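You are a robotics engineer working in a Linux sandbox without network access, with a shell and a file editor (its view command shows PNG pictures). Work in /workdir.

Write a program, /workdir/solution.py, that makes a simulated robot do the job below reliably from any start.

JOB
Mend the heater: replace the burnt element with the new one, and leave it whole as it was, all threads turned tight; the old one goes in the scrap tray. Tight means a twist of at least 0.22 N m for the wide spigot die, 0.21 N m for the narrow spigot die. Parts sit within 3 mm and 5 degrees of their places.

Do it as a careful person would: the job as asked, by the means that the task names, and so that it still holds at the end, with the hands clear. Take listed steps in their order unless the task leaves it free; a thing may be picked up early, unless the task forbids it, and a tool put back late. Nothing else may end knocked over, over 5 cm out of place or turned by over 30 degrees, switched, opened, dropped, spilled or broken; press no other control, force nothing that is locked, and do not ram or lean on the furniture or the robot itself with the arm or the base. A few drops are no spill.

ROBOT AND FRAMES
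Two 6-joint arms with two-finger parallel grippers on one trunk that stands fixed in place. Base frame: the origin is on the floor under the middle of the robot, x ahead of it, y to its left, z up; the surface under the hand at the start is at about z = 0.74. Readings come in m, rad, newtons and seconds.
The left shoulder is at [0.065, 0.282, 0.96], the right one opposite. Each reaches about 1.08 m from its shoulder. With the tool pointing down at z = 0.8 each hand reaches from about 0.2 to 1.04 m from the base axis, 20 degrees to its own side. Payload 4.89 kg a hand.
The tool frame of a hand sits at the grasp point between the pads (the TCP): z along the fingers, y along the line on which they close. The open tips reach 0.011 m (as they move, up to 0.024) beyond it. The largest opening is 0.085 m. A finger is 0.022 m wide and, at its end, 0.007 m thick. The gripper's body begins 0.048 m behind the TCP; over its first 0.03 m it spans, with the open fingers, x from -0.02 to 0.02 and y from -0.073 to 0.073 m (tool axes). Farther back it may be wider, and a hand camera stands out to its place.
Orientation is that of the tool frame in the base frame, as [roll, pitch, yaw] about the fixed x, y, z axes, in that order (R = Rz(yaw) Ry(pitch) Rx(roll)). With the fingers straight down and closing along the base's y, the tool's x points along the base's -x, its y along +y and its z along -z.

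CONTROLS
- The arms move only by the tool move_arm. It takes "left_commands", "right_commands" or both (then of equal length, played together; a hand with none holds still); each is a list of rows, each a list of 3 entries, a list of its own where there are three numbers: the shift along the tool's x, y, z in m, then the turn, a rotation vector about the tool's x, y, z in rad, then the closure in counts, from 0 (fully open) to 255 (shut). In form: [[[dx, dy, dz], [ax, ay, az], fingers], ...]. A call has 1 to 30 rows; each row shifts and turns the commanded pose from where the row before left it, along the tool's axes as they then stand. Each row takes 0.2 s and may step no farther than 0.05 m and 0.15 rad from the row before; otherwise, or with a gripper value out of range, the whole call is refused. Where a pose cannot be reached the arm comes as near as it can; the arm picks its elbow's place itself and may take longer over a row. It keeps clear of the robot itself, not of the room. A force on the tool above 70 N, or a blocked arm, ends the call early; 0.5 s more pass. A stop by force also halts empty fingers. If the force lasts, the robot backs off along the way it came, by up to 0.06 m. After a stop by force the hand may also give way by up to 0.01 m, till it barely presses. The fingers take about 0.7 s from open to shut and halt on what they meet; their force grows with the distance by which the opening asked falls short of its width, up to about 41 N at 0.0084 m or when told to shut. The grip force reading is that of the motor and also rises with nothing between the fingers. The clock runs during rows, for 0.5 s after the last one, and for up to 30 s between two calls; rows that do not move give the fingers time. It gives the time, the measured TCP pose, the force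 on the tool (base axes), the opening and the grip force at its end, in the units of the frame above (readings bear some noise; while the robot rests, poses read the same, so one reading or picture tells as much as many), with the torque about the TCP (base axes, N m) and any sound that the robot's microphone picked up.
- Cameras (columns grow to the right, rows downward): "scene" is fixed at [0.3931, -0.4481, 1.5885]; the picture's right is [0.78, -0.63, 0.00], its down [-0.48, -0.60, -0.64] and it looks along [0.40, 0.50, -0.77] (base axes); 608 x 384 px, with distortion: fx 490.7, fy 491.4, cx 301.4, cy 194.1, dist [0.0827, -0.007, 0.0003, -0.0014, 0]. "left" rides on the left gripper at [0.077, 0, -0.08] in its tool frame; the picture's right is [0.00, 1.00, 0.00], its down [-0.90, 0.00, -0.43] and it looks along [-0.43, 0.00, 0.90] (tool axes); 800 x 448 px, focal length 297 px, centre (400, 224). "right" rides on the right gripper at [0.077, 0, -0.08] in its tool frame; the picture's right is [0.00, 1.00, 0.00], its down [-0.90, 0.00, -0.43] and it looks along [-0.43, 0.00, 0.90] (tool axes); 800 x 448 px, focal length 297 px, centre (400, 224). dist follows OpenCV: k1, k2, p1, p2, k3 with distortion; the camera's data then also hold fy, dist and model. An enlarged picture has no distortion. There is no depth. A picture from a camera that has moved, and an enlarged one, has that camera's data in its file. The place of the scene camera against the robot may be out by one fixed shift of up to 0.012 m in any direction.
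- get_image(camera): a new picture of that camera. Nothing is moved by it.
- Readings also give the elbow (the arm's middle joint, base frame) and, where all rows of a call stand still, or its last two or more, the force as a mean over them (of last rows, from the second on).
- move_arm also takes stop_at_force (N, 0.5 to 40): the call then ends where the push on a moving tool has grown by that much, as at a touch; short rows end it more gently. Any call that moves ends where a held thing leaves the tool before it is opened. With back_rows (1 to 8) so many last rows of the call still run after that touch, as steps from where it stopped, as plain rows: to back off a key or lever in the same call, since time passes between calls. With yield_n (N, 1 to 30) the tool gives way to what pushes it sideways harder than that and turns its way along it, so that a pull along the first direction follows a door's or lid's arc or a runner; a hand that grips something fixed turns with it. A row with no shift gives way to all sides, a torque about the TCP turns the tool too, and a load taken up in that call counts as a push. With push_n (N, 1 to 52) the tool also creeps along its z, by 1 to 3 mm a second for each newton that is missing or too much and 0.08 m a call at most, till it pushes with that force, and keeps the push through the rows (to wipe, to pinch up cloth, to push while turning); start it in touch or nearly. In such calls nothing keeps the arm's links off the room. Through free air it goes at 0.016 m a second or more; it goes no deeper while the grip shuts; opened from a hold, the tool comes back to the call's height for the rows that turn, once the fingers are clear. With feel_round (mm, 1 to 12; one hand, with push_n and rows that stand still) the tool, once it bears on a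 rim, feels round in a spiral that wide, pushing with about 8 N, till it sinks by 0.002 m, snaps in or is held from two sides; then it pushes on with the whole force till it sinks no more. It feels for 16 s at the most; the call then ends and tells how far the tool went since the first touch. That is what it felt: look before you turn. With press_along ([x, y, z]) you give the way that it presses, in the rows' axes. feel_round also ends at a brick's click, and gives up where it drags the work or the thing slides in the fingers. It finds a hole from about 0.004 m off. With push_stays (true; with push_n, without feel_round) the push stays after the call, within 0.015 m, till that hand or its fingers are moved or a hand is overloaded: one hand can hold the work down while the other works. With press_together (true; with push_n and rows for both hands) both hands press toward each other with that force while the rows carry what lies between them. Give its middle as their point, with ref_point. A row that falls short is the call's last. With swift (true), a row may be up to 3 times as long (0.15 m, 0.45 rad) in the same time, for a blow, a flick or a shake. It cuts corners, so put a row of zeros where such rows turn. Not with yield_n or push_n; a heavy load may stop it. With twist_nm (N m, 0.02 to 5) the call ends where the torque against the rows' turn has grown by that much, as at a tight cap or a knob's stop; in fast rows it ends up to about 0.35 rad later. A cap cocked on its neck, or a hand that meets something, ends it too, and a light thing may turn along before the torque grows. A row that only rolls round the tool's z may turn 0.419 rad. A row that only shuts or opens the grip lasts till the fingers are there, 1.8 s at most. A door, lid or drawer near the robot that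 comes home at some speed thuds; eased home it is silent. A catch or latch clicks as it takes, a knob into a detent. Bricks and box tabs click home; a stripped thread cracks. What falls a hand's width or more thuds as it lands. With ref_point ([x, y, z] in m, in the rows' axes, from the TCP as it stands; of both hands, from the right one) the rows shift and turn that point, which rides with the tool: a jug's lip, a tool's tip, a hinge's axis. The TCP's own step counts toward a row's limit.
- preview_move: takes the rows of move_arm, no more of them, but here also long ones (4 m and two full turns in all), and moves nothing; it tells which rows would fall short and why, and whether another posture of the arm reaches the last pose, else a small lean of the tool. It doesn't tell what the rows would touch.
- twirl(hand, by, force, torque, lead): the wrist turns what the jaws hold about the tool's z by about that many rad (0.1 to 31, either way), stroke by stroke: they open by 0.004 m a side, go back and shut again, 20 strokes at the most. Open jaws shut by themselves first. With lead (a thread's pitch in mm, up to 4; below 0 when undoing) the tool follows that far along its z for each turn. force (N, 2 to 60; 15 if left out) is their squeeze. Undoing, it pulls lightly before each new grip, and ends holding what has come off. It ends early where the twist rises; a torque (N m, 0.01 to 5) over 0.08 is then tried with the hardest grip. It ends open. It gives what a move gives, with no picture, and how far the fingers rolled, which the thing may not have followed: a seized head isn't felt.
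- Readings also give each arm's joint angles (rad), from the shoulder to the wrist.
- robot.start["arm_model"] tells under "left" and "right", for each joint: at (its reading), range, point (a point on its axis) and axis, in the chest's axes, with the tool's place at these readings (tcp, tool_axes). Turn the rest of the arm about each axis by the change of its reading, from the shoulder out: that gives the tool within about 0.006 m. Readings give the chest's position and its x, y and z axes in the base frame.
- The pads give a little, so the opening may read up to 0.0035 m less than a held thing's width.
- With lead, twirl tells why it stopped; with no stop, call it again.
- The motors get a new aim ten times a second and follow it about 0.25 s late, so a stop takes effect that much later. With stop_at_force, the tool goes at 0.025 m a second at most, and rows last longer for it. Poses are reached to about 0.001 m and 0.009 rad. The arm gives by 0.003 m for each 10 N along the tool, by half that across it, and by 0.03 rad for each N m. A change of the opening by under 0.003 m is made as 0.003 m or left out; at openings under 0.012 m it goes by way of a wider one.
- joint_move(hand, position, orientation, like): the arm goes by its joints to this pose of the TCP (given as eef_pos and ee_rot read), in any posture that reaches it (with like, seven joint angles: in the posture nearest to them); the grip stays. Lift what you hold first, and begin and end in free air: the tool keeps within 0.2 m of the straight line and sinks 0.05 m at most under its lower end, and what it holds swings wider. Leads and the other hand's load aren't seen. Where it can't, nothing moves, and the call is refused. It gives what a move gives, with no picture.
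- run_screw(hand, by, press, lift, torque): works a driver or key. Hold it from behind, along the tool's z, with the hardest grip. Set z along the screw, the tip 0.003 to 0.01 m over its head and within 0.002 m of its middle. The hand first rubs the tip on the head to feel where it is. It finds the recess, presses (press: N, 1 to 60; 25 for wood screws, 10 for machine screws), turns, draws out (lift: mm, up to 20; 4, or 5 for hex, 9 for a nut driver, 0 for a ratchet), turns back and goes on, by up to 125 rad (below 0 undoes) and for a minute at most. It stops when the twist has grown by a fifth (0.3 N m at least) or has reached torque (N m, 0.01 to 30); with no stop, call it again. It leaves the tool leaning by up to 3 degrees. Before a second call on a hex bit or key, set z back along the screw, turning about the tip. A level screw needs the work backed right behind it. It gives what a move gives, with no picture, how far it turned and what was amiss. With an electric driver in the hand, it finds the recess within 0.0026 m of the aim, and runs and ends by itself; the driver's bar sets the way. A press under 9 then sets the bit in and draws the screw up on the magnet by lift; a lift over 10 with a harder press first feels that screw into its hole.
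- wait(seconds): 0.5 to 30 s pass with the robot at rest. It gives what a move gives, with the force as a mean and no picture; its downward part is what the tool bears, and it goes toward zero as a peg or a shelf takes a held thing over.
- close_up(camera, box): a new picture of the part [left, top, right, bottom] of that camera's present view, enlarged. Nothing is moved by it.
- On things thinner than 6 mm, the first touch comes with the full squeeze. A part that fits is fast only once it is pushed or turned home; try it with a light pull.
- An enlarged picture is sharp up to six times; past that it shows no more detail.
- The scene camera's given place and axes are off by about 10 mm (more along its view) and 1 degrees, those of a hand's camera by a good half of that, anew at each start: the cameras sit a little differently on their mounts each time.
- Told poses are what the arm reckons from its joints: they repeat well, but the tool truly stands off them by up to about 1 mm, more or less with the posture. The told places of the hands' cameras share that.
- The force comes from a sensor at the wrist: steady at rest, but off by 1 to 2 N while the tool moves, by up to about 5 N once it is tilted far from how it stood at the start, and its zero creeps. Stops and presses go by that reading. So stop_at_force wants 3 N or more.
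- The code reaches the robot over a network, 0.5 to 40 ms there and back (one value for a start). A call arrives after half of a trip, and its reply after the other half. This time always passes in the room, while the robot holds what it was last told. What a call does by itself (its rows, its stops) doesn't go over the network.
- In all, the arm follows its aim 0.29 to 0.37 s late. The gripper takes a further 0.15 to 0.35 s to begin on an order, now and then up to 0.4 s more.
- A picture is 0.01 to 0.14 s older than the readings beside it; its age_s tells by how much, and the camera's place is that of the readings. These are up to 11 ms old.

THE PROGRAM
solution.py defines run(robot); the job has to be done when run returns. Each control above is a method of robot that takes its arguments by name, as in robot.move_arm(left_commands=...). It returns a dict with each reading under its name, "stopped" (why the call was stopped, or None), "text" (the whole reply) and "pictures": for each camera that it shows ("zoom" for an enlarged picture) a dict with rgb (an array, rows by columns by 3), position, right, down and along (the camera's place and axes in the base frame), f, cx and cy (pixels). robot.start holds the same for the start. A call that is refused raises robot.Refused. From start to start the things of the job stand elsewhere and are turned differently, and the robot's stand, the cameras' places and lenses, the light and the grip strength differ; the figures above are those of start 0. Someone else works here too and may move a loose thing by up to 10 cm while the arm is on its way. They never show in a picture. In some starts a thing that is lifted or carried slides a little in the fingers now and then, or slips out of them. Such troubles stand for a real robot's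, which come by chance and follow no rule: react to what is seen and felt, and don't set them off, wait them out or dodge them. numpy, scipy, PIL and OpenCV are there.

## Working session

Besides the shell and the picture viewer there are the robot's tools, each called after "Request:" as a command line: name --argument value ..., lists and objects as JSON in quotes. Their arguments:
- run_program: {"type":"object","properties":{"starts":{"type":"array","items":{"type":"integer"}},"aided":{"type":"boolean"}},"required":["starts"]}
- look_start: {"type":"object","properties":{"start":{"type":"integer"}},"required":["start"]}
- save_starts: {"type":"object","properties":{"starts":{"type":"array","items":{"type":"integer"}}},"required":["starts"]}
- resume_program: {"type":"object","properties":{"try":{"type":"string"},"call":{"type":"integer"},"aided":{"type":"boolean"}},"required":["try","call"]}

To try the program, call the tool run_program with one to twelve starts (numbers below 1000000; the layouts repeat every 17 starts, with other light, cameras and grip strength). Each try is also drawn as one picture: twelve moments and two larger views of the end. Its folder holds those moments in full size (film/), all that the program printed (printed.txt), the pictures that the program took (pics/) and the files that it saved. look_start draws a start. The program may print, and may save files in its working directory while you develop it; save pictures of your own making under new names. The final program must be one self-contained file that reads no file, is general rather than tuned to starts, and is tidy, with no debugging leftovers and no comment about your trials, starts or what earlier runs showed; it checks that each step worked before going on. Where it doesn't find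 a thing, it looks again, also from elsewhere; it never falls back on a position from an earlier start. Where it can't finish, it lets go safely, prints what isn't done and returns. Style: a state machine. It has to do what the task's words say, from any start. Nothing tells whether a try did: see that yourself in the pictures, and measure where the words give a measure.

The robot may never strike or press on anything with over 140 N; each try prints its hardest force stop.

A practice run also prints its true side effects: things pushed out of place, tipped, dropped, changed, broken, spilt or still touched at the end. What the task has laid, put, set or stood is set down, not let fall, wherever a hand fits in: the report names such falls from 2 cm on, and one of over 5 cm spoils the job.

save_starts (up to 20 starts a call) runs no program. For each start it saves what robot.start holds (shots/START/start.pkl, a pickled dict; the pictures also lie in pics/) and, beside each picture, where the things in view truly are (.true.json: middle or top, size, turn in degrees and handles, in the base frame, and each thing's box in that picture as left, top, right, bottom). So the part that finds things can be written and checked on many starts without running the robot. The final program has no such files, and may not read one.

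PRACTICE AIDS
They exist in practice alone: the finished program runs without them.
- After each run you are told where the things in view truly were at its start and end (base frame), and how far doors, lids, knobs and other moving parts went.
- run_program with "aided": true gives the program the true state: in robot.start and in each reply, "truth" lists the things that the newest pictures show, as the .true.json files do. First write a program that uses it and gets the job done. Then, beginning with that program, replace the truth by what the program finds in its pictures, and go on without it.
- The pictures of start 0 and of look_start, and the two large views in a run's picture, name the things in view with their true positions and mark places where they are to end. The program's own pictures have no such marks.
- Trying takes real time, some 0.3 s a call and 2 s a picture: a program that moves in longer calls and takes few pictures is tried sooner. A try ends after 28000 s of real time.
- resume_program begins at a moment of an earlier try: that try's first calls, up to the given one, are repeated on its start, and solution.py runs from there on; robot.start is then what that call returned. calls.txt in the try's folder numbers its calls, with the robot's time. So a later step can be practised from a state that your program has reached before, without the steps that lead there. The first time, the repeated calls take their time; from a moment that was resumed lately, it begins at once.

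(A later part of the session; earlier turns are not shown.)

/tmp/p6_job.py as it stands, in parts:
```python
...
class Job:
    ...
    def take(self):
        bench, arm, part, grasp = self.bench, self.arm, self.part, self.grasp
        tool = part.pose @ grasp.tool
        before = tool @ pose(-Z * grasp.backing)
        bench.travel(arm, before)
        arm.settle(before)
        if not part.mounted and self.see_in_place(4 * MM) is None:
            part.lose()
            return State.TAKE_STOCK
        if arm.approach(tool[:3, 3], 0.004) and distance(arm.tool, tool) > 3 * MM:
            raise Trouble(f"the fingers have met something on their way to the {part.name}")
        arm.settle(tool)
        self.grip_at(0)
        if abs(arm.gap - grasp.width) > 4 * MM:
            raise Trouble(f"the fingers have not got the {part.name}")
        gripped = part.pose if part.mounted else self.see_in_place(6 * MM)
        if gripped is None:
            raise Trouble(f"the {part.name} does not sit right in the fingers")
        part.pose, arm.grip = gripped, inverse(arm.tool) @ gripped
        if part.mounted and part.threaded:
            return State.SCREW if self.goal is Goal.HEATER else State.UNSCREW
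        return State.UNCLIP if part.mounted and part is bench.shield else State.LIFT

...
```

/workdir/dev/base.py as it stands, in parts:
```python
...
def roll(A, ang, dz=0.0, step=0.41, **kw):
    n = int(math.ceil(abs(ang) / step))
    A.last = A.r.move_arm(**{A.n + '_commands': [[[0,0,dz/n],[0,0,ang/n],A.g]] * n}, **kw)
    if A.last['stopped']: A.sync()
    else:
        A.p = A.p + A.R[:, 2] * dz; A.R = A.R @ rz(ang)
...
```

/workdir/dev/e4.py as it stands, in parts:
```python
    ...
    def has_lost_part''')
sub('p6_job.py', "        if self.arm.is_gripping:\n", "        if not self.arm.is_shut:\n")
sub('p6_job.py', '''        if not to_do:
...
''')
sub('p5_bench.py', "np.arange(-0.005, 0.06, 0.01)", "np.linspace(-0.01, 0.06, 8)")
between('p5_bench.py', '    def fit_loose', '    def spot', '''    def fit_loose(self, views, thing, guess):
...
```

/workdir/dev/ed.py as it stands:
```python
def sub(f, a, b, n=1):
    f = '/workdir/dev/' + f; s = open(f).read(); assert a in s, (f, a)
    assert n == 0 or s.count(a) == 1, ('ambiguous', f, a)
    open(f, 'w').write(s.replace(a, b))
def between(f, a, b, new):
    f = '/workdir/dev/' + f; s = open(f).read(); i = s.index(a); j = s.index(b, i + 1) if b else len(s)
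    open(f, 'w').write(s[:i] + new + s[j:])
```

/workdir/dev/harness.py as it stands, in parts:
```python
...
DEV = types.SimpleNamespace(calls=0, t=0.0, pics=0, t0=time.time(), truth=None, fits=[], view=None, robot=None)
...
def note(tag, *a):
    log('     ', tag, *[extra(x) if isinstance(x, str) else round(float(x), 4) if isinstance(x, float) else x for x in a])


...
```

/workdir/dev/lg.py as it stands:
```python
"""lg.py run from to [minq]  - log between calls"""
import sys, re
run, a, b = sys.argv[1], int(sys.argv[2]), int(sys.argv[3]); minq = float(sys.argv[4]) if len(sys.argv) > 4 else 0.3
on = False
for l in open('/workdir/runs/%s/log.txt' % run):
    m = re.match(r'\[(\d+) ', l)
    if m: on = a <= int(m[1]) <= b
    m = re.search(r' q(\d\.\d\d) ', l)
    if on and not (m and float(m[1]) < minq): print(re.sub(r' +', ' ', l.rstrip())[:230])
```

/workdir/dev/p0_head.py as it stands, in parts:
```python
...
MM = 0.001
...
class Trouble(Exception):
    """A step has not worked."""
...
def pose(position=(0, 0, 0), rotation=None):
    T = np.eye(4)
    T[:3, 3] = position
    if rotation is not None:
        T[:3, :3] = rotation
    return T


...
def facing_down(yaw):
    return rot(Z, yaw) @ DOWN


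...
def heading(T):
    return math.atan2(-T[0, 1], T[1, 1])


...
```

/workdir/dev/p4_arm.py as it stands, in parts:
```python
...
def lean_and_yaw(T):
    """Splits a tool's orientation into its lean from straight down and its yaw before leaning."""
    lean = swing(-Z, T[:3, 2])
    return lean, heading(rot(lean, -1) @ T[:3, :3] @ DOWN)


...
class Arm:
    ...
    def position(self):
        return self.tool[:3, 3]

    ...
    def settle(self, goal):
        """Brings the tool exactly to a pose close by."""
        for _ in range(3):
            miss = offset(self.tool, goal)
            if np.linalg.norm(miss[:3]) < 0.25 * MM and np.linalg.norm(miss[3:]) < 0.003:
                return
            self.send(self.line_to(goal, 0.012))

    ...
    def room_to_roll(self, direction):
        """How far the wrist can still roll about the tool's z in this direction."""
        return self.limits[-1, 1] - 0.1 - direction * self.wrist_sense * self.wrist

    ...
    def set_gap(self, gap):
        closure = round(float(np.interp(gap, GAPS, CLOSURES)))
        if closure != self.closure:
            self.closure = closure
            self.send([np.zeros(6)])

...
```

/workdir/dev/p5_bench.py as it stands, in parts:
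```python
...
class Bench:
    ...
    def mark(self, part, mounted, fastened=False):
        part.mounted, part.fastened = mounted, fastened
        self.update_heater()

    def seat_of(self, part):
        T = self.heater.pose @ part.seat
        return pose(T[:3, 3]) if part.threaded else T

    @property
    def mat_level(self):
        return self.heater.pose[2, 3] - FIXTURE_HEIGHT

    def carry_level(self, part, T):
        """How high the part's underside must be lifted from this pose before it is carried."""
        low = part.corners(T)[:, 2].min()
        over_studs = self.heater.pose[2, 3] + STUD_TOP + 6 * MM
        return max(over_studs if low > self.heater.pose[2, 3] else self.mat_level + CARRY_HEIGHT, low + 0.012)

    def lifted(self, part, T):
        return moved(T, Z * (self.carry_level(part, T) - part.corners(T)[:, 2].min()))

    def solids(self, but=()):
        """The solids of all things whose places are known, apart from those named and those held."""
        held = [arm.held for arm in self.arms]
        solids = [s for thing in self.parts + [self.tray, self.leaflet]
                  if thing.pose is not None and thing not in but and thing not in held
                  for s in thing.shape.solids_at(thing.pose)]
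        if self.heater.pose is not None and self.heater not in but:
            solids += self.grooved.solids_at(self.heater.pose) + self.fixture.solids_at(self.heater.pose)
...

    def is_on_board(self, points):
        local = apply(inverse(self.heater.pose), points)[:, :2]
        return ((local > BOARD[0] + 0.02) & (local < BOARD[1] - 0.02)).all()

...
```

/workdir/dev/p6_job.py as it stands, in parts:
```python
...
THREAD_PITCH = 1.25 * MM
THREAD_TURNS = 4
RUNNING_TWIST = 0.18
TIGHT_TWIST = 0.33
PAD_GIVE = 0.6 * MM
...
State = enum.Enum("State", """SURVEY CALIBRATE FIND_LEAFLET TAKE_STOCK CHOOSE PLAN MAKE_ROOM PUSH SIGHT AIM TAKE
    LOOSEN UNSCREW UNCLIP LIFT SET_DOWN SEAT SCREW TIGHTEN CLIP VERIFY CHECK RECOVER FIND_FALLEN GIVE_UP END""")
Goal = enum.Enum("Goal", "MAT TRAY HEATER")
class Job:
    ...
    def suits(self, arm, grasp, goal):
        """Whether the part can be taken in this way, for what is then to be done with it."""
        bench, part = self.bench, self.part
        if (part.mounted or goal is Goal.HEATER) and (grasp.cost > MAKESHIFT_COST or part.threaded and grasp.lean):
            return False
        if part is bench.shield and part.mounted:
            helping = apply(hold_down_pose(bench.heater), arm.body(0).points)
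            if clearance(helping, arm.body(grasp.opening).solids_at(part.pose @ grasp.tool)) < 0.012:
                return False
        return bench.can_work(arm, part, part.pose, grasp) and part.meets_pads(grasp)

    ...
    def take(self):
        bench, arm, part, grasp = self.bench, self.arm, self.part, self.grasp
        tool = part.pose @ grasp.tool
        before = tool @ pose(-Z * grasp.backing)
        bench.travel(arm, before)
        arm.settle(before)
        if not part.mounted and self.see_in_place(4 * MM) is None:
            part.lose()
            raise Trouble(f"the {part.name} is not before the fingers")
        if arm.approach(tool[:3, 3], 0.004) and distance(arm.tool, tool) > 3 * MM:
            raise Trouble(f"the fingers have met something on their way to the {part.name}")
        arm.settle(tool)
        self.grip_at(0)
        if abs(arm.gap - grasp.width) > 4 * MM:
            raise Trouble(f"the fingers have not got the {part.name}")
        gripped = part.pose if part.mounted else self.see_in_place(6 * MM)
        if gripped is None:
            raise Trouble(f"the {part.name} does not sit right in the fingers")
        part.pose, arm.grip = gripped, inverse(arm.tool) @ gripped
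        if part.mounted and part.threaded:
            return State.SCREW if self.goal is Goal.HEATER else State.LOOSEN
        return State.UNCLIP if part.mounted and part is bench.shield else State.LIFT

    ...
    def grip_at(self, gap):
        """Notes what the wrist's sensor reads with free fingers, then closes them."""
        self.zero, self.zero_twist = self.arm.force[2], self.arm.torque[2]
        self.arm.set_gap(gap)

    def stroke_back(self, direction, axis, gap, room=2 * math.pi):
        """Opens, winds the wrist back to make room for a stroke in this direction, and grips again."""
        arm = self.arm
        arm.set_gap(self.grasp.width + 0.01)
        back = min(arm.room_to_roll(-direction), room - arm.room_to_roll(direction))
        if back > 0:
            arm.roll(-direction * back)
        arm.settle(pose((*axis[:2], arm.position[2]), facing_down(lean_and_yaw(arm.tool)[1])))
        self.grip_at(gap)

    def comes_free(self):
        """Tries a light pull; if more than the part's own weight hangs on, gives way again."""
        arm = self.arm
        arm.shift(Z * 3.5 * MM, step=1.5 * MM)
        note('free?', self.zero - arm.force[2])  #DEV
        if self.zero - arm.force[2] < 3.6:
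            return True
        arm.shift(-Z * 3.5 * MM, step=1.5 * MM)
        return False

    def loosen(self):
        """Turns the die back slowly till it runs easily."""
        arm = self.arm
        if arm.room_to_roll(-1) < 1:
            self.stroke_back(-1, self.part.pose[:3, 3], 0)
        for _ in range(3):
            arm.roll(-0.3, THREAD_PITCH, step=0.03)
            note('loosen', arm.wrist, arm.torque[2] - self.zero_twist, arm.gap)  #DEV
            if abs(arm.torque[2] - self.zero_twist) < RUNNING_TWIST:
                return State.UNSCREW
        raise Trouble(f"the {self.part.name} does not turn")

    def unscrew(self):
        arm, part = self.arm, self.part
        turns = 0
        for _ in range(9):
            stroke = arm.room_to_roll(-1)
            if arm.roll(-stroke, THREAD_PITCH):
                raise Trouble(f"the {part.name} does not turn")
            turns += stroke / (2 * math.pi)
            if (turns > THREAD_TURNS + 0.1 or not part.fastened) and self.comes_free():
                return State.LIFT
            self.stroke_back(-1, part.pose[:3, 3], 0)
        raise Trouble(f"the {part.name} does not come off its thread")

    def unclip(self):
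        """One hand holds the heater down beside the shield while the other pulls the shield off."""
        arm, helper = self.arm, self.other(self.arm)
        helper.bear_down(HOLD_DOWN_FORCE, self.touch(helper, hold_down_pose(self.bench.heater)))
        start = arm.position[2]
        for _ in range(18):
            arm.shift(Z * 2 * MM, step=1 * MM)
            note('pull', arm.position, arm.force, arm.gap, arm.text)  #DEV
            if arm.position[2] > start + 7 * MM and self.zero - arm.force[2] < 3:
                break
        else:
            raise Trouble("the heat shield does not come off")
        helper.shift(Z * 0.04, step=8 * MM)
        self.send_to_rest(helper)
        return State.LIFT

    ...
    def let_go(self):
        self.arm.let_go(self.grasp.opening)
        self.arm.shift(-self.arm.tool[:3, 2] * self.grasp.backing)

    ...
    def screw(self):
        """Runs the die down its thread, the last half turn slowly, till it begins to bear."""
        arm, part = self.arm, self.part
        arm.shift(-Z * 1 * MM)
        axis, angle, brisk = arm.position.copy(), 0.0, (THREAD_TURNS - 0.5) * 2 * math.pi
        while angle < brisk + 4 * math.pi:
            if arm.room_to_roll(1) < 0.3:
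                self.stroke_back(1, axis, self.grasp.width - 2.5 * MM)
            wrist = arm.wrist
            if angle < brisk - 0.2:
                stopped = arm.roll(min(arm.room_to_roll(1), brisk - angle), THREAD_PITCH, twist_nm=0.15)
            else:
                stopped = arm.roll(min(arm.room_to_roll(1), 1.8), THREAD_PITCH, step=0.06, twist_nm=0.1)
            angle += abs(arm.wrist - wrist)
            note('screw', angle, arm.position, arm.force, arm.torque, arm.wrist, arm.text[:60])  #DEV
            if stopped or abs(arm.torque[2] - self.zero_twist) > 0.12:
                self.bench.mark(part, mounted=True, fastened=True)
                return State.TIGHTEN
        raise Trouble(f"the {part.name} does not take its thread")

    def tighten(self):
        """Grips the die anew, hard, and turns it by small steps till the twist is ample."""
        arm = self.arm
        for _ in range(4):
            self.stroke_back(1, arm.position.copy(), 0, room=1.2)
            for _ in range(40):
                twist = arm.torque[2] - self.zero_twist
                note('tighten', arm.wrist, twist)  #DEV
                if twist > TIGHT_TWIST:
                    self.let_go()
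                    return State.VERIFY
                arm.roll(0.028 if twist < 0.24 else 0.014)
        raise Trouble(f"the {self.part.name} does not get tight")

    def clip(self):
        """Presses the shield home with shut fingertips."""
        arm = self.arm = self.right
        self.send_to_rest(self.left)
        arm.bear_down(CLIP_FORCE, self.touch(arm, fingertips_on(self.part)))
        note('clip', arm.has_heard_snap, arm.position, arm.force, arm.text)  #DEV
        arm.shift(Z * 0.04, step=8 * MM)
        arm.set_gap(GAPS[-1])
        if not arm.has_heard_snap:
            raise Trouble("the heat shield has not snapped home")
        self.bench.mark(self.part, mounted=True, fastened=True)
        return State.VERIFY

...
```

Request:
run_program --starts '[300,301,302,303,304,305,306,307,308,309,310,311]' --aided true

```text
start 300: the program ran to its end; ended at 255 s after 140 calls; force stops 0; side effects: none; picture: runs/032_start300/film.png
truly, at the start (base frame, m): element middle [0.791, -0.267, 0.76], turned -47.0 degrees; flat plate half middle [0.734, 0.013, 0.799], turned -90.0 degrees; perforated heat shield middle [0.734, -0.078, 0.799], turned -90.0 degrees; wide spigot die middle [0.734, -0.01, 0.819], turned -90.0 degrees; narrow spigot die middle [0.734, 0.056, 0.819], turned -90.0 degrees; scrap top [0.649, -0.253, 0.754], turned -90.0 degrees; scrap tray middle [0.649, -0.253, 0.762], turned -90.0 degrees; grooved plate half middle [0.734, -0.009, 0.797], turned -90.0 degrees
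truly, at the end (base frame, m): element middle [0.791, -0.267, 0.76], turned -47.0 degrees; flat plate half middle [0.735, 0.013, 0.799], turned -90.0 degrees; perforated heat shield middle [0.734, -0.078, 0.799], turned -90.0 degrees; wide spigot die middle [0.734, -0.01, 0.82], turned 110.0 degrees; narrow spigot die middle [0.675, 0.125, 0.765], turned -170.0 degrees; burnt element middle [0.735, -0.002, 0.796], turned -90.0 degrees; scrap top [0.649, -0.253, 0.754], turned -90.0 degrees; grooved plate half middle [0.734, -0.009, 0.797], turned -90.0 degrees; rework kit board middle [0.744, -0.008, 0.765], turned -90.0 degrees; rework kit leaflet middle [1.017, -0.004, 0.873], turned -90.0 degrees; scrap tray middle [0.649, -0.253, 0.762], turned -90.0 degrees
slow ['left_grasp_force: 36.9']
slow cycles 1 1:-2/-160 EVENT stopped in row 3 (left hand): the held thing left the tool; the commanded pose is now the measured one
[139] done: calls 139 sim 254.6 real 512

start 301: the program ran to its end; ended at 296 s after 146 calls; force stops 0; side effects: none; picture: runs/032_start301/film.png
truly, at the start (base frame, m): element middle [0.91, -0.18, 0.76], turned -77.0 degrees; flat plate half middle [0.884, 0.063, 0.799], turned -90.0 degrees; perforated heat shield middle [0.884, -0.028, 0.799], turned -90.0 degrees; wide spigot die middle [0.884, 0.04, 0.819], turned -90.0 degrees; narrow spigot die middle [0.884, 0.106, 0.819], turned -90.0 degrees; scrap top [0.799, -0.203, 0.754], turned -90.0 degrees; scrap tray middle [0.799, -0.203, 0.762], turned -90.0 degrees
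truly, at the end (base frame, m): element middle [0.91, -0.18, 0.76], turned -77.0 degrees; flat plate half middle [0.885, 0.063, 0.799], turned -90.0 degrees; perforated heat shield middle [0.885, -0.028, 0.799], turned -90.0 degrees; wide spigot die middle [0.885, 0.04, 0.819], turned -49.0 degrees; narrow spigot die middle [0.825, 0.176, 0.765], turned -176.0 degrees; burnt element middle [0.885, 0.047, 0.796], turned -90.0 degrees; scrap top [0.799, -0.203, 0.754], turned -90.0 degrees; grooved plate half middle [0.885, 0.041, 0.797], turned -90.0 degrees; rework kit board middle [0.894, 0.042, 0.765], turned -90.0 degrees; scrap tray middle [0.799, -0.203, 0.762], turned -90.0 degrees; rework kit leaflet middle [1.175, 0.058, 0.873], turned -89.0 degrees
fast ['left_grasp_force: 40.6']
fast cycles 10 5:33/0 10:1/41 EVENT 
[144] done: calls 144 sim 296.4 real 611

start 302: the program ran to its end; ended at 291 s after 142 calls; force stops 0; side effects: none; picture: runs/032_start302/film.png
truly, at the start (base frame, m): element middle [0.775, -0.26, 0.76], turned -95.0 degrees; flat plate half middle [0.684, -0.037, 0.799], turned -90.0 degrees; perforated heat shield middle [0.684, -0.128, 0.799], turned -90.0 degrees; wide spigot die middle [0.684, -0.06, 0.819], turned -90.0 degrees; narrow spigot die middle [0.684, 0.006, 0.819], turned -90.0 degrees; scrap top [0.599, -0.303, 0.754], turned -90.0 degrees; scrap tray middle [0.599, -0.303, 0.762], turned -90.0 degrees; grooved plate half middle [0.684, -0.059, 0.797], turned -90.0 degrees; rework kit board middle [0.694, -0.058, 0.765], turned -90.0 degrees
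truly, at the end (base frame, m): element middle [0.775, -0.26, 0.76], turned -95.0 degrees; flat plate half middle [0.684, -0.036, 0.799], turned -90.0 degrees; perforated heat shield middle [0.684, -0.127, 0.799], turned -90.0 degrees; wide spigot die middle [0.684, -0.059, 0.819], turned -46.0 degrees; narrow spigot die middle [0.625, 0.074, 0.765], turned -176.0 degrees; burnt element middle [0.684, -0.052, 0.796], turned -90.0 degrees; scrap top [0.599, -0.303, 0.754], turned -90.0 degrees; grooved plate half middle [0.684, -0.058, 0.797], turned -90.0 degrees; rework kit board middle [0.694, -0.058, 0.765], turned -90.0 degrees; scrap tray middle [0.599, -0.303, 0.762], turned -90.0 degrees; rework kit leaflet middle [0.975, -0.055, 0.873], turned -91.0 degrees
fast ['left_grasp_force: 35.6']
fast cycles 10 5:36/0 10:2/44 EVENT 
[140] done: calls 140 sim 290.7 real 596

start 303: the program ran to its end; ended at 692 s after 218 calls; force stops 0; side effects: none; picture: runs/032_start303/film.png
truly, at the start (base frame, m): element middle [0.908, -0.249, 0.76], turned 164.0 degrees; flat plate half middle [0.734, 0.063, 0.799], turned -90.0 degrees; perforated heat shield middle [0.734, -0.028, 0.799], turned -90.0 degrees; wide spigot die middle [0.734, 0.04, 0.819], turned -90.0 degrees; narrow spigot die middle [0.734, 0.106, 0.819], turned -90.0 degrees; burnt element middle [0.734, 0.047, 0.796], turned -90.0 degrees; scrap top [0.639, 0.058, 0.754], turned 98.0 degrees; scrap tray middle [0.639, 0.058, 0.762], turned 98.0 degrees; grooved plate half middle [0.734, 0.041, 0.797], turned -90.0 degrees; rework kit board middle [0.744, 0.042, 0.765], turned -90.0 degrees
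truly, at the end (base frame, m): element middle [0.908, -0.249, 0.76], turned 164.0 degrees; flat plate half middle [0.734, 0.063, 0.799], turned -89.0 degrees; perforated heat shield middle [0.734, -0.028, 0.799], turned -90.0 degrees; wide spigot die middle [0.734, 0.04, 0.82], turned 80.0 degrees; narrow spigot die middle [0.72, 0.19, 0.765], turned -175.0 degrees; burnt element middle [0.734, 0.047, 0.796], turned -89.0 degrees; scrap top [0.639, 0.058, 0.754], turned 98.0 degrees; grooved plate half middle [0.734, 0.041, 0.797], turned -90.0 degrees; rework kit board middle [0.744, 0.042, 0.765], turned -90.0 degrees; scrap tray middle [0.639, 0.058, 0.762], turned 98.0 degrees; rework kit leaflet middle [1.026, 0.031, 0.873], turned -91.0 degrees
tight ['left_grasp_force: 33.6']
tight cycles 300 5:34/0 65:38/0 125:37/0 185:37/0 245:36/0 300:-1/169 EVENT stopped in row 29 (left hand): the held thing left the tool; the commanded pose is now the measured one
[212] done: calls 212 sim 692.5 real 1687

start 304: the program ran to its end; ended at 307 s after 150 calls; force stops 0; side effects: none; picture: runs/032_start304/film.png
truly, at the start (base frame, m): element middle [0.701, -0.263, 0.76], turned 78.0 degrees; flat plate half middle [0.634, 0.013, 0.799], turned -90.0 degrees; perforated heat shield middle [0.634, -0.078, 0.799], turned -90.0 degrees; wide spigot die middle [0.634, -0.01, 0.819], turned -90.0 degrees; narrow spigot die middle [0.634, 0.056, 0.819], turned -90.0 degrees; burnt element middle [0.634, -0.003, 0.796], turned -90.0 degrees; scrap top [0.549, -0.253, 0.754], turned -90.0 degrees; grooved plate half middle [0.634, -0.009, 0.797], turned -90.0 degrees; rework kit board middle [0.644, -0.008, 0.765], turned -90.0 degrees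; scrap tray middle [0.549, -0.253, 0.762], turned -90.0 degrees
truly, at the end (base frame, m): element middle [0.701, -0.263, 0.76], turned 78.0 degrees; flat plate half middle [0.634, 0.014, 0.799], turned -89.0 degrees; perforated heat shield middle [0.635, -0.077, 0.799], turned -90.0 degrees; wide spigot die middle [0.635, -0.009, 0.82], turned 85.0 degrees; narrow spigot die middle [0.574, 0.125, 0.765], turned -174.0 degrees; burnt element middle [0.635, -0.001, 0.796], turned -89.0 degrees; scrap top [0.549, -0.253, 0.754], turned -90.0 degrees; grooved plate half middle [0.635, -0.008, 0.797], turned -90.0 degrees; rework kit board middle [0.644, -0.008, 0.765], turned -90.0 degrees; rework kit leaflet middle [0.914, -0.008, 0.873], turned -90.0 degrees; scrap tray middle [0.549, -0.253, 0.762], turned -90.0 degrees
light ['left_grasp_force: 24.0']
light cycles 10 1:36/0 10:2/174 EVENT 
[148] done: calls 148 sim 307.1 real 666

start 305: the program ran to its end; ended at 746 s after 267 calls; force stops 0; side effects: none; picture: runs/032_start305/film.png
truly, at the start (base frame, m): element middle [0.727, -0.271, 0.76], turned -110.0 degrees; flat plate half middle [0.684, -0.037, 0.799], turned -90.0 degrees; perforated heat shield middle [0.684, -0.128, 0.799], turned -90.0 degrees; wide spigot die middle [0.684, -0.06, 0.819], turned -90.0 degrees; narrow spigot die middle [0.684, 0.006, 0.819], turned -90.0 degrees; scrap top [0.599, -0.303, 0.754], turned -90.0 degrees; scrap tray middle [0.599, -0.303, 0.762], turned -90.0 degrees; grooved plate half middle [0.684, -0.059, 0.797], turned -90.0 degrees; rework kit board middle [0.694, -0.058, 0.765], turned -90.0 degrees
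truly, at the end (base frame, m): element middle [0.727, -0.271, 0.76], turned -110.0 degrees; flat plate half middle [0.684, -0.036, 0.799], turned -91.0 degrees; perforated heat shield middle [0.683, -0.128, 0.799], turned -91.0 degrees; wide spigot die middle [0.684, -0.06, 0.819], turned -90.0 degrees; narrow spigot die middle [0.624, 0.077, 0.765], turned -175.0 degrees; burnt element middle [0.684, -0.052, 0.796], turned -91.0 degrees; scrap top [0.599, -0.303, 0.754], turned -90.0 degrees; grooved plate half middle [0.684, -0.059, 0.797], turned -91.0 degrees; rework kit board middle [0.694, -0.058, 0.765], turned -90.0 degrees; scrap tray middle [0.599, -0.303, 0.762], turned -90.0 degrees; rework kit leaflet middle [0.977, -0.047, 0.873], turned -89.0 degrees
light ['left_grasp_force: 21.2']
light cycles 112 1:28/1 13:30/1 25:28/2 37:27/1 49:32/1 61:32/1 73:30/1 85:31/1 97:34/1 109:33/0
[257] done: calls 257 sim 746.0 real 2228

start 306: the program ran to its end; ended at 821 s after 244 calls; force stops 0; side effects: none; picture: runs/032_start306/film.png
truly, at the start (base frame, m): element middle [0.848, -0.273, 0.76], turned 107.0 degrees; flat plate half middle [0.784, 0.063, 0.799], turned -90.0 degrees; perforated heat shield middle [0.784, -0.028, 0.799], turned -90.0 degrees; wide spigot die middle [0.784, 0.04, 0.819], turned -90.0 degrees; narrow spigot die middle [0.784, 0.106, 0.819], turned -90.0 degrees; scrap top [0.699, -0.203, 0.754], turned -90.0 degrees; grooved plate half middle [0.784, 0.041, 0.797], turned -90.0 degrees; scrap tray middle [0.699, -0.203, 0.762], turned -90.0 degrees; rework kit board middle [0.794, 0.042, 0.765], turned -90.0 degrees
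truly, at the end (base frame, m): element middle [0.848, -0.273, 0.76], turned 107.0 degrees; flat plate half middle [0.783, 0.063, 0.799], turned -91.0 degrees; perforated heat shield middle [0.783, -0.028, 0.799], turned -91.0 degrees; wide spigot die middle [0.783, 0.04, 0.819], turned -90.0 degrees; narrow spigot die middle [0.784, 0.106, 0.819], turned -89.0 degrees; burnt element middle [0.783, 0.047, 0.796], turned -91.0 degrees; scrap top [0.699, -0.203, 0.754], turned -90.0 degrees; grooved plate half middle [0.783, 0.041, 0.797], turned -91.0 degrees; rework kit board middle [0.794, 0.042, 0.765], turned -90.0 degrees; rework kit leaflet middle [1.083, 0.067, 0.873], turned -89.0 degrees; scrap tray middle [0.699, -0.203, 0.762], turned -90.0 degrees
narrow ['left_grasp_force: 41.0']
narrow cycles 150 1:32/0 13:31/0 25:30/1 37:33/1 49:37/0 61:35/0 73:37/0 85:35/1 97:34/1 109:31/1 121:28/1 133:30/2 145:28/1
[231] done: calls 231 sim 820.9 real 2136

start 307: the program ran to its end; ended at 642 s after 197 calls; force stops 0; side effects: none; picture: runs/032_start307/film.png
truly, at the start (base frame, m): element middle [0.747, -0.241, 0.76], turned 87.0 degrees; flat plate half middle [0.684, 0.063, 0.799], turned -90.0 degrees; perforated heat shield middle [0.684, -0.028, 0.799], turned -90.0 degrees; wide spigot die middle [0.684, 0.04, 0.819], turned -90.0 degrees; narrow spigot die middle [0.684, 0.106, 0.819], turned -90.0 degrees; burnt element middle [0.684, 0.047, 0.796], turned -90.0 degrees; scrap top [0.599, -0.203, 0.754], turned -90.0 degrees; scrap tray middle [0.599, -0.203, 0.762], turned -90.0 degrees; grooved plate half middle [0.684, 0.041, 0.797], turned -90.0 degrees; rework kit board middle [0.694, 0.042, 0.765], turned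 -90.0 degrees
truly, at the end (base frame, m): element middle [0.747, -0.241, 0.76], turned 87.0 degrees; flat plate half middle [0.684, 0.064, 0.799], turned -91.0 degrees; perforated heat shield middle [0.683, -0.028, 0.799], turned -91.0 degrees; wide spigot die middle [0.684, 0.04, 0.819], turned -91.0 degrees; narrow spigot die middle [0.685, 0.106, 0.819], turned -169.0 degrees; burnt element middle [0.684, 0.048, 0.796], turned -90.0 degrees; scrap top [0.599, -0.203, 0.754], turned -90.0 degrees; grooved plate half middle [0.684, 0.041, 0.797], turned -91.0 degrees; rework kit board middle [0.694, 0.042, 0.765], turned -90.0 degrees; rework kit leaflet middle [0.977, 0.079, 0.873], turned -90.0 degrees; scrap tray middle [0.599, -0.203, 0.762], turned -90.0 degrees
narrow ['left_grasp_force: 41.5']
narrow cycles 106 1:37/0 13:33/0 25:33/0 37:33/0 49:33/0 61:33/1 73:30/1 85:32/1 97:31/2 106:44/-78 EVENT 
[187] done: calls 187 sim 642.2 real 1665

start 308: the program ran to its end; ended at 373 s after 158 calls; force stops 0; side effects: none; picture: runs/032_start308/film.png
truly, at the start (base frame, m): element middle [0.84, -0.266, 0.757], turned 126.0 degrees; flat plate half middle [0.634, 0.063, 0.799], turned -90.0 degrees; perforated heat shield middle [0.634, -0.028, 0.799], turned -90.0 degrees; wide spigot die middle [0.634, 0.04, 0.819], turned -90.0 degrees; narrow spigot die middle [0.634, 0.106, 0.819], turned -90.0 degrees; burnt element middle [0.634, 0.048, 0.796], turned -90.0 degrees; scrap top [0.549, -0.203, 0.754], turned -90.0 degrees; scrap tray middle [0.549, -0.203, 0.762], turned -90.0 degrees; grooved plate half middle [0.634, 0.041, 0.797], turned -90.0 degrees; rework kit board middle [0.644, 0.042, 0.765], turned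 -90.0 degrees
truly, at the end (base frame, m): element middle [0.84, -0.266, 0.757], turned 126.0 degrees; flat plate half middle [0.635, 0.064, 0.799], turned -91.0 degrees; perforated heat shield middle [0.634, -0.027, 0.799], turned -90.0 degrees; wide spigot die middle [0.635, 0.041, 0.82], turned 133.0 degrees; narrow spigot die middle [0.575, 0.176, 0.765], turned -176.0 degrees; burnt element middle [0.635, 0.048, 0.796], turned -90.0 degrees; scrap top [0.549, -0.203, 0.754], turned -90.0 degrees; grooved plate half middle [0.635, 0.042, 0.797], turned -90.0 degrees; rework kit board middle [0.644, 0.042, 0.765], turned -90.0 degrees; scrap tray middle [0.549, -0.203, 0.762], turned -90.0 degrees; rework kit leaflet middle [0.925, 0.045, 0.873], turned -88.0 degrees
slow ['left_grasp_force: 36.5']
slow cycles 8 1:36/-1 8:2/-136 EVENT 
[156] done: calls 156 sim 373.0 real 820

start 309: the program ran to its end; ended at 564 s after 188 calls; force stops 0; side effects: none; picture: runs/032_start309/film.png
truly, at the start (base frame, m): element middle [0.794, -0.267, 0.76], turned 70.0 degrees; flat plate half middle [0.684, 0.063, 0.799], turned -90.0 degrees; perforated heat shield middle [0.684, -0.028, 0.799], turned -90.0 degrees; wide spigot die middle [0.684, 0.04, 0.819], turned -90.0 degrees; narrow spigot die middle [0.684, 0.106, 0.819], turned -90.0 degrees; scrap top [0.599, -0.203, 0.754], turned -90.0 degrees; grooved plate half middle [0.684, 0.041, 0.797], turned -90.0 degrees; scrap tray middle [0.599, -0.203, 0.762], turned -90.0 degrees; rework kit board middle [0.694, 0.042, 0.765], turned -90.0 degrees
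truly, at the end (base frame, m): element middle [0.794, -0.267, 0.76], turned 70.0 degrees; flat plate half middle [0.685, 0.064, 0.799], turned -91.0 degrees; perforated heat shield middle [0.683, -0.027, 0.799], turned -91.0 degrees; wide spigot die middle [0.684, 0.041, 0.819], turned -159.0 degrees; narrow spigot die middle [0.624, 0.174, 0.765], turned -174.0 degrees; burnt element middle [0.684, 0.047, 0.796], turned -91.0 degrees; scrap top [0.599, -0.203, 0.754], turned -90.0 degrees; grooved plate half middle [0.684, 0.042, 0.797], turned -91.0 degrees; rework kit board middle [0.694, 0.042, 0.765], turned -90.0 degrees; scrap tray middle [0.599, -0.203, 0.762], turned -90.0 degrees; rework kit leaflet middle [0.972, 0.069, 0.873], turned -89.0 degrees
fast ['left_grasp_force: 39.9']
fast cycles 215 5:35/0 65:36/0 125:31/1 185:37/0 215:59/-67 EVENT 
[183] done: calls 183 sim 563.6 real 1556

start 310: the program ran to its end; ended at 445 s after 167 calls; force stops 0; side effects: none; picture: runs/032_start310/film.png
truly, at the start (base frame, m): element middle [0.882, -0.26, 0.76], turned 36.0 degrees; flat plate half middle [0.734, 0.063, 0.799], turned -90.0 degrees; perforated heat shield middle [0.734, -0.028, 0.799], turned -90.0 degrees; wide spigot die middle [0.734, 0.04, 0.819], turned -90.0 degrees; narrow spigot die middle [0.734, 0.106, 0.819], turned -90.0 degrees; scrap top [0.649, -0.203, 0.754], turned -90.0 degrees; scrap tray middle [0.649, -0.203, 0.762], turned -90.0 degrees; grooved plate half middle [0.734, 0.041, 0.797], turned -90.0 degrees; rework kit board middle [0.744, 0.042, 0.765], turned -90.0 degrees
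truly, at the end (base frame, m): element middle [0.883, -0.26, 0.76], turned 36.0 degrees; flat plate half middle [0.735, 0.064, 0.799], turned -90.0 degrees; perforated heat shield middle [0.735, -0.027, 0.799], turned -90.0 degrees; wide spigot die middle [0.735, 0.041, 0.82], turned 89.0 degrees; narrow spigot die middle [0.674, 0.174, 0.765], turned -175.0 degrees; burnt element middle [0.735, 0.048, 0.796], turned -89.0 degrees; scrap top [0.649, -0.203, 0.754], turned -90.0 degrees; grooved plate half middle [0.735, 0.042, 0.797], turned -90.0 degrees; rework kit board middle [0.744, 0.042, 0.765], turned -90.0 degrees; scrap tray middle [0.649, -0.203, 0.762], turned -90.0 degrees; rework kit leaflet middle [1.022, 0.067, 0.873], turned -88.0 degrees
tight ['left_grasp_force: 31.6']
tight cycles 125 5:33/0 65:36/0 125:0/179 EVENT 
[164] done: calls 164 sim 444.8 real 1052

start 311: the program ran to its end; ended at 554 s after 222 calls; force stops 0; side effects: none; picture: runs/032_start311/film.png
truly, at the start (base frame, m): element middle [0.77, -0.255, 0.76], turned 62.0 degrees; flat plate half middle [0.734, 0.063, 0.799], turned -90.0 degrees; perforated heat shield middle [0.734, -0.028, 0.799], turned -90.0 degrees; wide spigot die middle [0.734, 0.04, 0.819], turned -90.0 degrees; narrow spigot die middle [0.734, 0.106, 0.819], turned -90.0 degrees; burnt element middle [0.734, 0.048, 0.796], turned -90.0 degrees; scrap top [0.649, -0.203, 0.754], turned -90.0 degrees; scrap tray middle [0.649, -0.203, 0.762], turned -90.0 degrees; grooved plate half middle [0.734, 0.041, 0.797], turned -90.0 degrees; rework kit board middle [0.744, 0.042, 0.765], turned -90.0 degrees
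truly, at the end (base frame, m): element middle [0.77, -0.255, 0.76], turned 62.0 degrees; flat plate half middle [0.734, 0.064, 0.799], turned -90.0 degrees; perforated heat shield middle [0.735, -0.027, 0.799], turned -90.0 degrees; wide spigot die middle [0.734, 0.041, 0.82], turned 93.0 degrees; narrow spigot die middle [0.674, 0.175, 0.765], turned -175.0 degrees; burnt element middle [0.734, 0.048, 0.796], turned -90.0 degrees; scrap top [0.649, -0.203, 0.754], turned -90.0 degrees; grooved plate half middle [0.734, 0.042, 0.797], turned -90.0 degrees; rework kit board middle [0.745, 0.042, 0.765], turned -90.0 degrees; rework kit leaflet middle [1.02, 0.028, 0.873], turned -90.0 degrees; scrap tray middle [0.649, -0.203, 0.762], turned -90.0 degrees
light ['left_grasp_force: 18.3']
light cycles 70 1:35/1 13:33/1 25:30/0 37:30/2 49:27/1 61:30/0 68:35/0 70:-2/-177 EVENT stopped in row 5 (left hand): the held thing left the tool; the commanded pose is now the measured one
[214] done: calls 214 sim 553.7 real 1526
```

```bash
cd /workdir && cat > /tmp/e3.py <<'EOF'
import sys; sys.path.insert(0, '/workdir/dev')
from ed import *
sub('p6_job.py', "    LOOSEN UNSCREW UNCLIP", "    UNSCREW UNCLIP")
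sub('p6_job.py', "else State.LOOSEN", "else State.UNSCREW")
between('p6_job.py', '    def loosen(self):', '    def unclip(self):', '''    def unscrew(self):
        arm, part = self.arm, self.part
        turns = 0
        for _ in range(9):
            stroke = arm.room_to_roll(-1)
            if arm.roll(-stroke, THREAD_PITCH) or abs(self.twist) > RUNNING_TWIST:
                raise Trouble(f"the {part.name} does not turn")
            note('stroke', stroke, self.twist)  #DEV
            turns += stroke / (2 * math.pi)
            if (turns > THREAD_TURNS + 0.1 or not part.fastened) and self.comes_free():
                return State.LIFT
            self.regrip(arm.room_to_roll(1), part.pose[:3, 3], 0)
        raise Trouble(f"the {part.name} does not come off its thread")

''')
sub('p6_job.py', "RUNNING_TWIST = 0.18\n", "RUNNING_TWIST = 0.25\n")
between('p6_job.py', '    def stroke_back(self', '    def comes_free(self):', '''    @property
    def twist(self):
        return self.arm.torque[2] - self.zero_twist

    def regrip(self, roll, axis, gap):
        """Opens, rolls the wrist, centres the hand on a die's axis and grips again."""
        arm = self.arm
        arm.set_gap(self.grasp.width + 0.01)
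        arm.roll(roll)
        arm.settle(pose((*axis[:2], arm.position[2]), facing_down(lean_and_yaw(arm.tool)[1])))
        self.grip_at(gap)

''')
sub('p6_job.py', "self.stroke_back(1, axis, self.grasp.width - 2.5 * MM)", "self.regrip(-arm.room_to_roll(-1), axis, self.grasp.width - 2.5 * MM)")
sub('p6_job.py', "if stopped or abs(arm.torque[2] - self.zero_twist) > 0.12:", "if stopped or abs(self.twist) > 0.12:")
between('p6_job.py', '    def tighten(self):', '    def clip(self):', '''    def tighten(self):
        """Grips the die hard across the heater, and turns it by small steps till the twist is ample."""
        arm = self.arm
        for _ in range(6):
            askew = (lean_and_yaw(arm.tool)[1] - heading(self.bench.heater.pose)) % math.pi
            rolls = [roll for roll in askew + math.pi * np.arange(-2, 2)
                     if -arm.room_to_roll(-1) < roll < arm.room_to_roll(1) - 0.9]
            self.regrip(min(rolls, key=abs), arm.position.copy(), 0)
            for _ in range(30):
                note('tighten', arm.wrist, self.twist)  #DEV
                if self.twist > TIGHT_TWIST:
                    self.let_go()
                    return State.VERIFY
                arm.roll(0.028 if self.twist < 0.24 else 0.014)
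        raise Trouble(f"the {self.part.name} does not get tight")

''')
sub('p6_job.py', """        if part is bench.shield and part.mounted:
            helping""", """        if part.threaded and part.fastened and not bench.closes_across_heater(part.pose @ grasp.tool):
            return False
        if part is bench.shield and part.mounted:
            helping""")
sub('p5_bench.py', """    def is_on_board(self, points):""", '''    def closes_across_heater(self, tool):
        """A tight die is held steadily only by fingers that close across the heater."""
        return abs(tool[:3, 1] @ self.heater.pose[:3, 0]) < 0.4

    def is_on_board(self, points):''')
EOF
python3 /tmp/e3.py && python3 dev/lg.py 025_start309 236 430 0.45 | cut -c1-200 | grep -v "heater \|col=None" | awk '!/fit/ || !seen[$2 $3 $4]++' | head -150
```

```text
[238 t404 r1069] RECOVER flat plate MAT left
[239 t406 r1070] FIND_FALLEN flat plate MAT left
 truth flat plate half [0.62, 0.08, 0.772] -103.0 13 [0.75, 0.793]
 truth wide spigot die [0.576, 0.084, 0.765] -178.0 0 [0.75, 0.78]
 truth narrow spigot die [0.639, 0.148, 0.765] -94.0 0 [0.75, 0.78]
 fit p37 flat plate ASKEW q0.70 s0.87 (616.4 58.4 758.6 | -5.7 -11.2 76.8) d=[ 1.8 2.3 8.4 -98. -196.1 2.1] col=[191 190 179]
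 fit p38 flat plate ASKEW q0.98 s0.76 (614.4 59.8 761.6 | 2.6 -12.1 77.2) d=[ 0.2 0.4 11.4 34.1 -213.4 -104.8] col=[209 211 205]
 fit p39,40 flat plate ASKEW q0.94 s0.93 (615.3 59.7 761.1 | -1.4 -13.0 77.1) d=[ -0. -0.9 -0.5 -70.9 -15.1 -1.1] col=[250 254 253]
 fit p41,42 wide die LEVEL q0.78 s1.00 (575.7 84.4 750.1 | 0.0 -0.0 -0.0) d=[-3.7 -0.1 -0.1 0. -0. -0. ] col=[180 140 68]
 fit p43,44 narrow die LEVEL q0.66 s0.50 (639.4 148.2 750.1 | 0.0 0.0 -0.0) d=[-0.3 0.3 -0.1 0.1 0.1 -0. ] col=[67 66 60]
 fit p45,46 heat shield LEVEL q0.85 s1.00 (579.7 -34.9 749.9 | 0.0 -0.0 90.0) d=[-0.1 -0.1 -0.3 0.1 -0.1 -1. ] col=[151 166 157]
[260 t432 r1102] TAKE_STOCK flat plate MAT left
[260 t432 r1102] CHOOSE flat plate MAT left
[260 t432 r1102] PLAN flat plate MAT left
[260 t432 r1110] MAKE_ROOM flat plate MAT left
[260 t432 r1111] AIM wide die MAT left
 fit p47,48 wide die LEVEL q0.78 s0.97 (575.6 84.5 749.9 | 0.0 -0.0 -0.0) d=[-0.1 0. -0.3 0.1 -0. -0. ] col=[194 150 74]
[265 t445 r1122] TAKE wide die MAT left
 fit p49 wide die BETWEEN_PADS q0.79 s1.00 (575.5 84.3 750.3 | 0.0 0.0 0.0) d=[-0. -0.2 0.3 0.1 0.2 0. ] col=[165 121 51]
 fit p50 wide die BETWEEN_PADS q0.85 s0.80 (575.6 84.1 749.9 | 0.0 0.0 -0.0) d=[ 0. -0.4 -0. 0.3 0. -0. ] col=[136 100 44]
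[270 t452 r1132] LIFT wide die MAT left
 free? 2.1
 truth flat plate half [0.621, 0.08, 0.772] -102.0 13 [0.75, 0.793]
 truth wide spigot die [0.576, 0.085, 0.8] -178.0 0 [0.785, 0.815]
 fit p51 wide die IN_GRIP q0.80 s0.80 (575.9 84.4 785.2 | 0.0 0.0 0.0) d=[0.3 0. 0.1 0.1 0.3 0. ] col=[122 91 41]
[273 t455 r1141] SET_DOWN wide die MAT left
 CHAOS drop wide die at row 4 of 11
>>> SET_DOWN: the wide die has slipped out of the fingers
[276 t460 r1147] RECOVER wide die MAT left
[277 t462 r1149] FIND_FALLEN wide die MAT left
 truth wide spigot die [0.578, 0.108, 0.765] -177.0 0 [0.75, 0.78]
 fit p52 wide die LEVEL q0.76 s1.00 (578.0 108.3 750.2 | -0.0 0.0 69.2) d=[-1.5 2.4 0. -0.1 0. 0. ] col=[229 183 107]
 fit p53,54 wide die LEVEL q0.79 s1.00 (577.7 108.2 750.3 | 0.0 -0.0 69.2) d=[-0.2 0.2 0.1 0. -0. -0. ] col=[200 155 77]
 fit p55,56 flat plate ASKEW q0.93 s1.00 (616.0 59.0 761.8 | 0.1 -13.4 77.7) d=[-0.3 -0.9 0.8 28.3 -7.3 10. ] col=[206 209 204]
 fit p57,58 narrow die LEVEL q0.66 s0.51 (639.0 148.1 750.6 | 0.0 0.0 0.0) d=[-0.3 -0.2 0.4 0.1 0. 0. ] col=[61 59 54]
[292 t475 r1168] TAKE_STOCK wide die MAT left
[292 t475 r1168] CHOOSE wide die MAT left
[292 t475 r1168] PLAN flat plate MAT left
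[292 t475 r1182] MAKE_ROOM flat plate MAT left
[292 t475 r1184] AIM wide die MAT left
 fit p59,60 wide die LEVEL q0.78 s0.96 (577.7 108.2 750.5 | 0.0 0.0 0.0) d=[-0. 0.1 0.3 0.1 0. 0. ] col=[187 145 71]
[297 t488 r1196] TAKE wide die MAT left
 truth wide spigot die [0.56, 0.141, 0.765] -175.0 0 [0.75, 0.78]
>>> TAKE: the wide die is not before the fingers
[302 t493 r1202] RECOVER wide die MAT left
[305 t498 r1206] TAKE_STOCK wide die MAT left
 fit p62 wide die LEVEL q0.67 s1.00 (560.3 141.6 750.2 | 0.0 -0.0 41.5) d=[-2.8 -1. 0. 0.1 -0. 0. ] col=[228 181 105]
 fit p63,64 wide die LEVEL q0.76 s1.00 (560.0 141.5 750.5 | 0.0 0.0 41.5) d=[-0.3 0.1 0.3 0.1 0. 0. ] col=[182 142 69]
[312 t506 r1217] CHOOSE wide die MAT left
[312 t506 r1217] PLAN flat plate MAT left
[312 t506 r1232] MAKE_ROOM flat plate MAT left
[312 t506 r1234] AIM heat shield MAT right
 fit p65,66 heat shield LEVEL q0.86 s0.98 (579.6 -34.5 749.7 | 0.0 0.0 90.1) d=[ 0.3 0.1 -0.5 0.1 0.1 1.6] col=[183 205 211]
[317 t522 r1247] TAKE heat shield MAT right
 fit p67 heat shield BETWEEN_PADS q0.84 s1.00 (579.6 -34.5 750.0 | 0.0 0.1 90.1) d=[-0. 0. 0.3 0.6 1. -0.5] col=[152 168 172]
 fit p68 heat shield BETWEEN_PADS q0.78 s0.90 (579.9 -34.7 750.0 | 0.0 0.1 90.0) d=[-0.2 -0.3 0.2 0.5 1.1 -2.1] col=[136 152 155]
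[328 t533 r1263] LIFT heat shield MAT right
 free? 0.5
 truth perforated heat shield [0.58, -0.035, 0.796] -90.0 0 [0.785, 0.808]
 fit p69 heat shield IN_GRIP q0.80 s0.90 (579.8 -34.7 785.2 | 0.0 0.1 89.9) d=[ 0.2 -0. 0.1 0.1 1. -1.5] col=[137 154 155]
[331 t536 r1272] SET_DOWN heat shield MAT right
 truth perforated heat shield [0.714, -0.141, 0.797] -90.0 0 [0.785, 0.808]
 fit p70 heat shield IN_GRIP q0.82 s0.90 (714.3 -140.7 785.4 | -0.3 0.2 89.9) d=[-0.1 -0.1 -0.1 0.7 1.4 0.2] col=[125 138 137]
[339 t550 r1296] VERIFY heat shield MAT right
 truth perforated heat shield [0.713, -0.141, 0.761] -90.0 0 [0.75, 0.772]
 fit p71,72 heat shield LEVEL q0.89 s0.99 (713.6 -140.9 750.5 | 0.0 0.1 90.3) d=[-0.3 0.3 0.3 0.1 1.1 6.3] col=[207 231 237]
[343 t552 r1300] TAKE_STOCK heat shield MAT right
[343 t552 r1300] CHOOSE heat shield MAT right
[343 t552 r1301] PLAN flat plate MAT right
[343 t552 r1325] MAKE_ROOM flat plate MAT right
[343 t552 r1330] AIM wide die MAT left
 fit p73,74 wide die LEVEL q0.73 s0.97 (560.1 141.4 750.1 | 0.0 0.0 -0.0) d=[ 0.1 -0.1 -0.1 0. 0.1 -0. ] col=[170 129 57]
[349 t570 r1350] TAKE wide die MAT left
 fit p75 wide die BETWEEN_PADS q0.74 s1.00 (560.2 141.6 749.7 | -0.0 0.0 -0.0) d=[ 0.1 0.2 -0.3 -0.5 0.7 -0. ] col=[109 82 41]
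 truth wide spigot die [0.56, 0.142, 0.765] -175.0 0 [0.75, 0.78]
 fit p76 wide die BETWEEN_PADS q0.81 s0.80 (560.2 141.6 749.7 | -0.0 0.1 -0.0) d=[ 0.1 0.2 -0.4 -0.3 0.9 -0. ] col=[97 75 41]
[360 t582 r1367] LIFT wide die MAT left
 free? 0.7
 truth wide spigot die [0.56, 0.142, 0.801] -175.0 0 [0.786, 0.816]
 fit p77 wide die IN_GRIP q0.78 s0.80 (560.1 141.8 785.6 | -0.0 0.1 -0.0) d=[-0. -0.1 -0. -0.1 0.5 -0. ] col=[95 73 40]
[363 t585 r1375] SET_DOWN wide die MAT left
 truth wide spigot die [0.579, 0.25, 0.801] -175.0 0 [0.786, 0.816]
 fit p78 wide die IN_GRIP q0.78 s0.79 (579.4 249.7 785.2 | -0.0 0.1 0.0) d=[ 0.1 0. 0. -0.1 0.3 0. ] col=[104 80 44]
[368 t595 r1392] VERIFY wide die MAT left
 truth wide spigot die [0.58, 0.249, 0.765] -175.0 0 [0.75, 0.78]
 fit p79,80 wide die LEVEL q0.72 s0.96 (579.6 249.2 750.5 | -0.0 0.0 0.0) d=[ 0.2 -0.5 0.3 -0. 0.1 0. ] col=[175 132 58]
[372 t597 r1399] TAKE_STOCK wide die MAT left
[372 t597 r1399] CHOOSE wide die MAT left
[372 t597 r1399] PLAN flat plate MAT left
[372 t597 r1425] MAKE_ROOM flat plate MAT left
[372 t597 r1425] PUSH flat plate MAT left
[378 t630 r1486] FIND_FALLEN flat plate MAT left
 truth flat plate half [0.618, 0.107, 0.772] -101.0 13 [0.75, 0.795]
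 truth narrow spigot die [0.638, 0.171, 0.765] -98.0 0 [0.75, 0.78]
 fit p81 flat plate ASKEW q0.59 s0.85 (618.1 82.8 751.6 | 0.2 -10.0 78.0) d=[ -1.5 1.5 1.4 5.9 -174.8 33.8] col=[188 190 182]
 fit p82 flat plate LEVEL q0.48 s0.78 (615.0 85.0 750.3 | 0.0 -0.0 77.7) d=[ -2.2 -2.1 0.1 0. -0. -36.7] col=[235 239 236]
 fit p83,84 flat plate ASKEW q0.94 s1.00 (614.7 86.0 761.6 | -1.6 -13.3 79.0) d=[ -0.1 -1.4 -1. -137.8 -9.2 1.4] col=[221 225 224]
 fit p87,88 wide die LEVEL q0.74 s1.00 (579.8 249.1 750.0 | 0.0 0.0 -0.0) d=[ 0.1 -0. -0.2 0.1 0. -0. ] col=[200 155 73]
[395 t653 r1524] TAKE_STOCK flat plate MAT left
[395 t653 r1524] CHOOSE flat plate MAT left
[395 t653 r1524] PLAN flat plate MAT left
[395 t653 r1542] MAKE_ROOM flat plate MAT left
[395 t653 r1546] AIM wide die MAT left
 fit p89,90 wide die LEVEL q0.73 s0.96 (579.7 249.3 750.2 | 0.0 0.0 -0.0) d=[-0.1 0.2 -0. 0. 0.2 -0. ] col=[176 134 59]
[400 t668 r1560] TAKE wide die MAT left
 fit p91 wide die BETWEEN_PADS q0.70 s1.00 (580.0 249.2 749.9 | -0.0 0.0 -0.0) d=[ 0.3 -0.1 -0.3 -0.5 0.6 0. ] col=[118 87 44]
 fit p92 wide die BETWEEN_PADS q0.81 s0.80 (580.7 248.7 749.8 | -0.0 0.0 -0.0) d=[ 1. -0.7 -0.4 -0.5 0.7 -0. ] col=[94 72 40]
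[411 t680 r1577] LIFT wide die MAT left
 free? 1.6
 truth wide spigot die [0.58, 0.249, 0.8] -175.0 0 [0.785, 0.815]
 fit p93 wide die IN_GRIP q0.78 s0.81 (580.1 248.7 785.1 | -0.0 0.1 -0.0) d=[-0.4 -0.1 -0.1 -0.2 0.9 0. ] col=[102 79 43]
[414 t683 r1584] SET_DOWN wide die MAT left
 truth wide spigot die [0.58, 0.28, 0.8] -175.0 0 [0.785, 0.815]
 fit p94 wide die IN_GRIP q0.79 s0.80 (580.1 279.9 784.9 | -0.0 0.1 -0.0) d=[ 0.3 -0. -0. 0. 0.2 -0. ] col=[97 74 41]
[422 t694 r1601] VERIFY wide die MAT left
 truth wide spigot die [0.58, 0.28, 0.765] -175.0 0 [0.75, 0.78]
 fit p95,96 wide die LEVEL q0.72 s0.96 (579.7 279.7 750.3 | 0.0 0.0 -0.0) d=[ 0.2 0. 0.1 0. 0. -0. ] col=[200 152 67]
[426 t697 r1607] TAKE_STOCK wide die MAT left
[426 t697 r1607] CHOOSE wide die MAT left
[426 t697 r1607] PLAN narrow die MAT left
[426 t697 r1628] MAKE_ROOM narrow die MAT left
[426 t697 r1628] PUSH narrow die MAT left
>>> PUSH: no hand can get at the narrow die
[426 t697 r1685] RECOVER narrow die MAT left
[429 t731 r1708] TAKE_STOCK narrow die MAT left
 fit p115 narrow die LEVEL q0.47 s0.16 (644.5 141.6 766.1 | 90.0 -0.0 41.4) d=[-1.1 -0. -2.8 0. -3.3 0. ] col=[38 25 16]
>>> TAKE_STOCK: the narrow die is not to be found
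```

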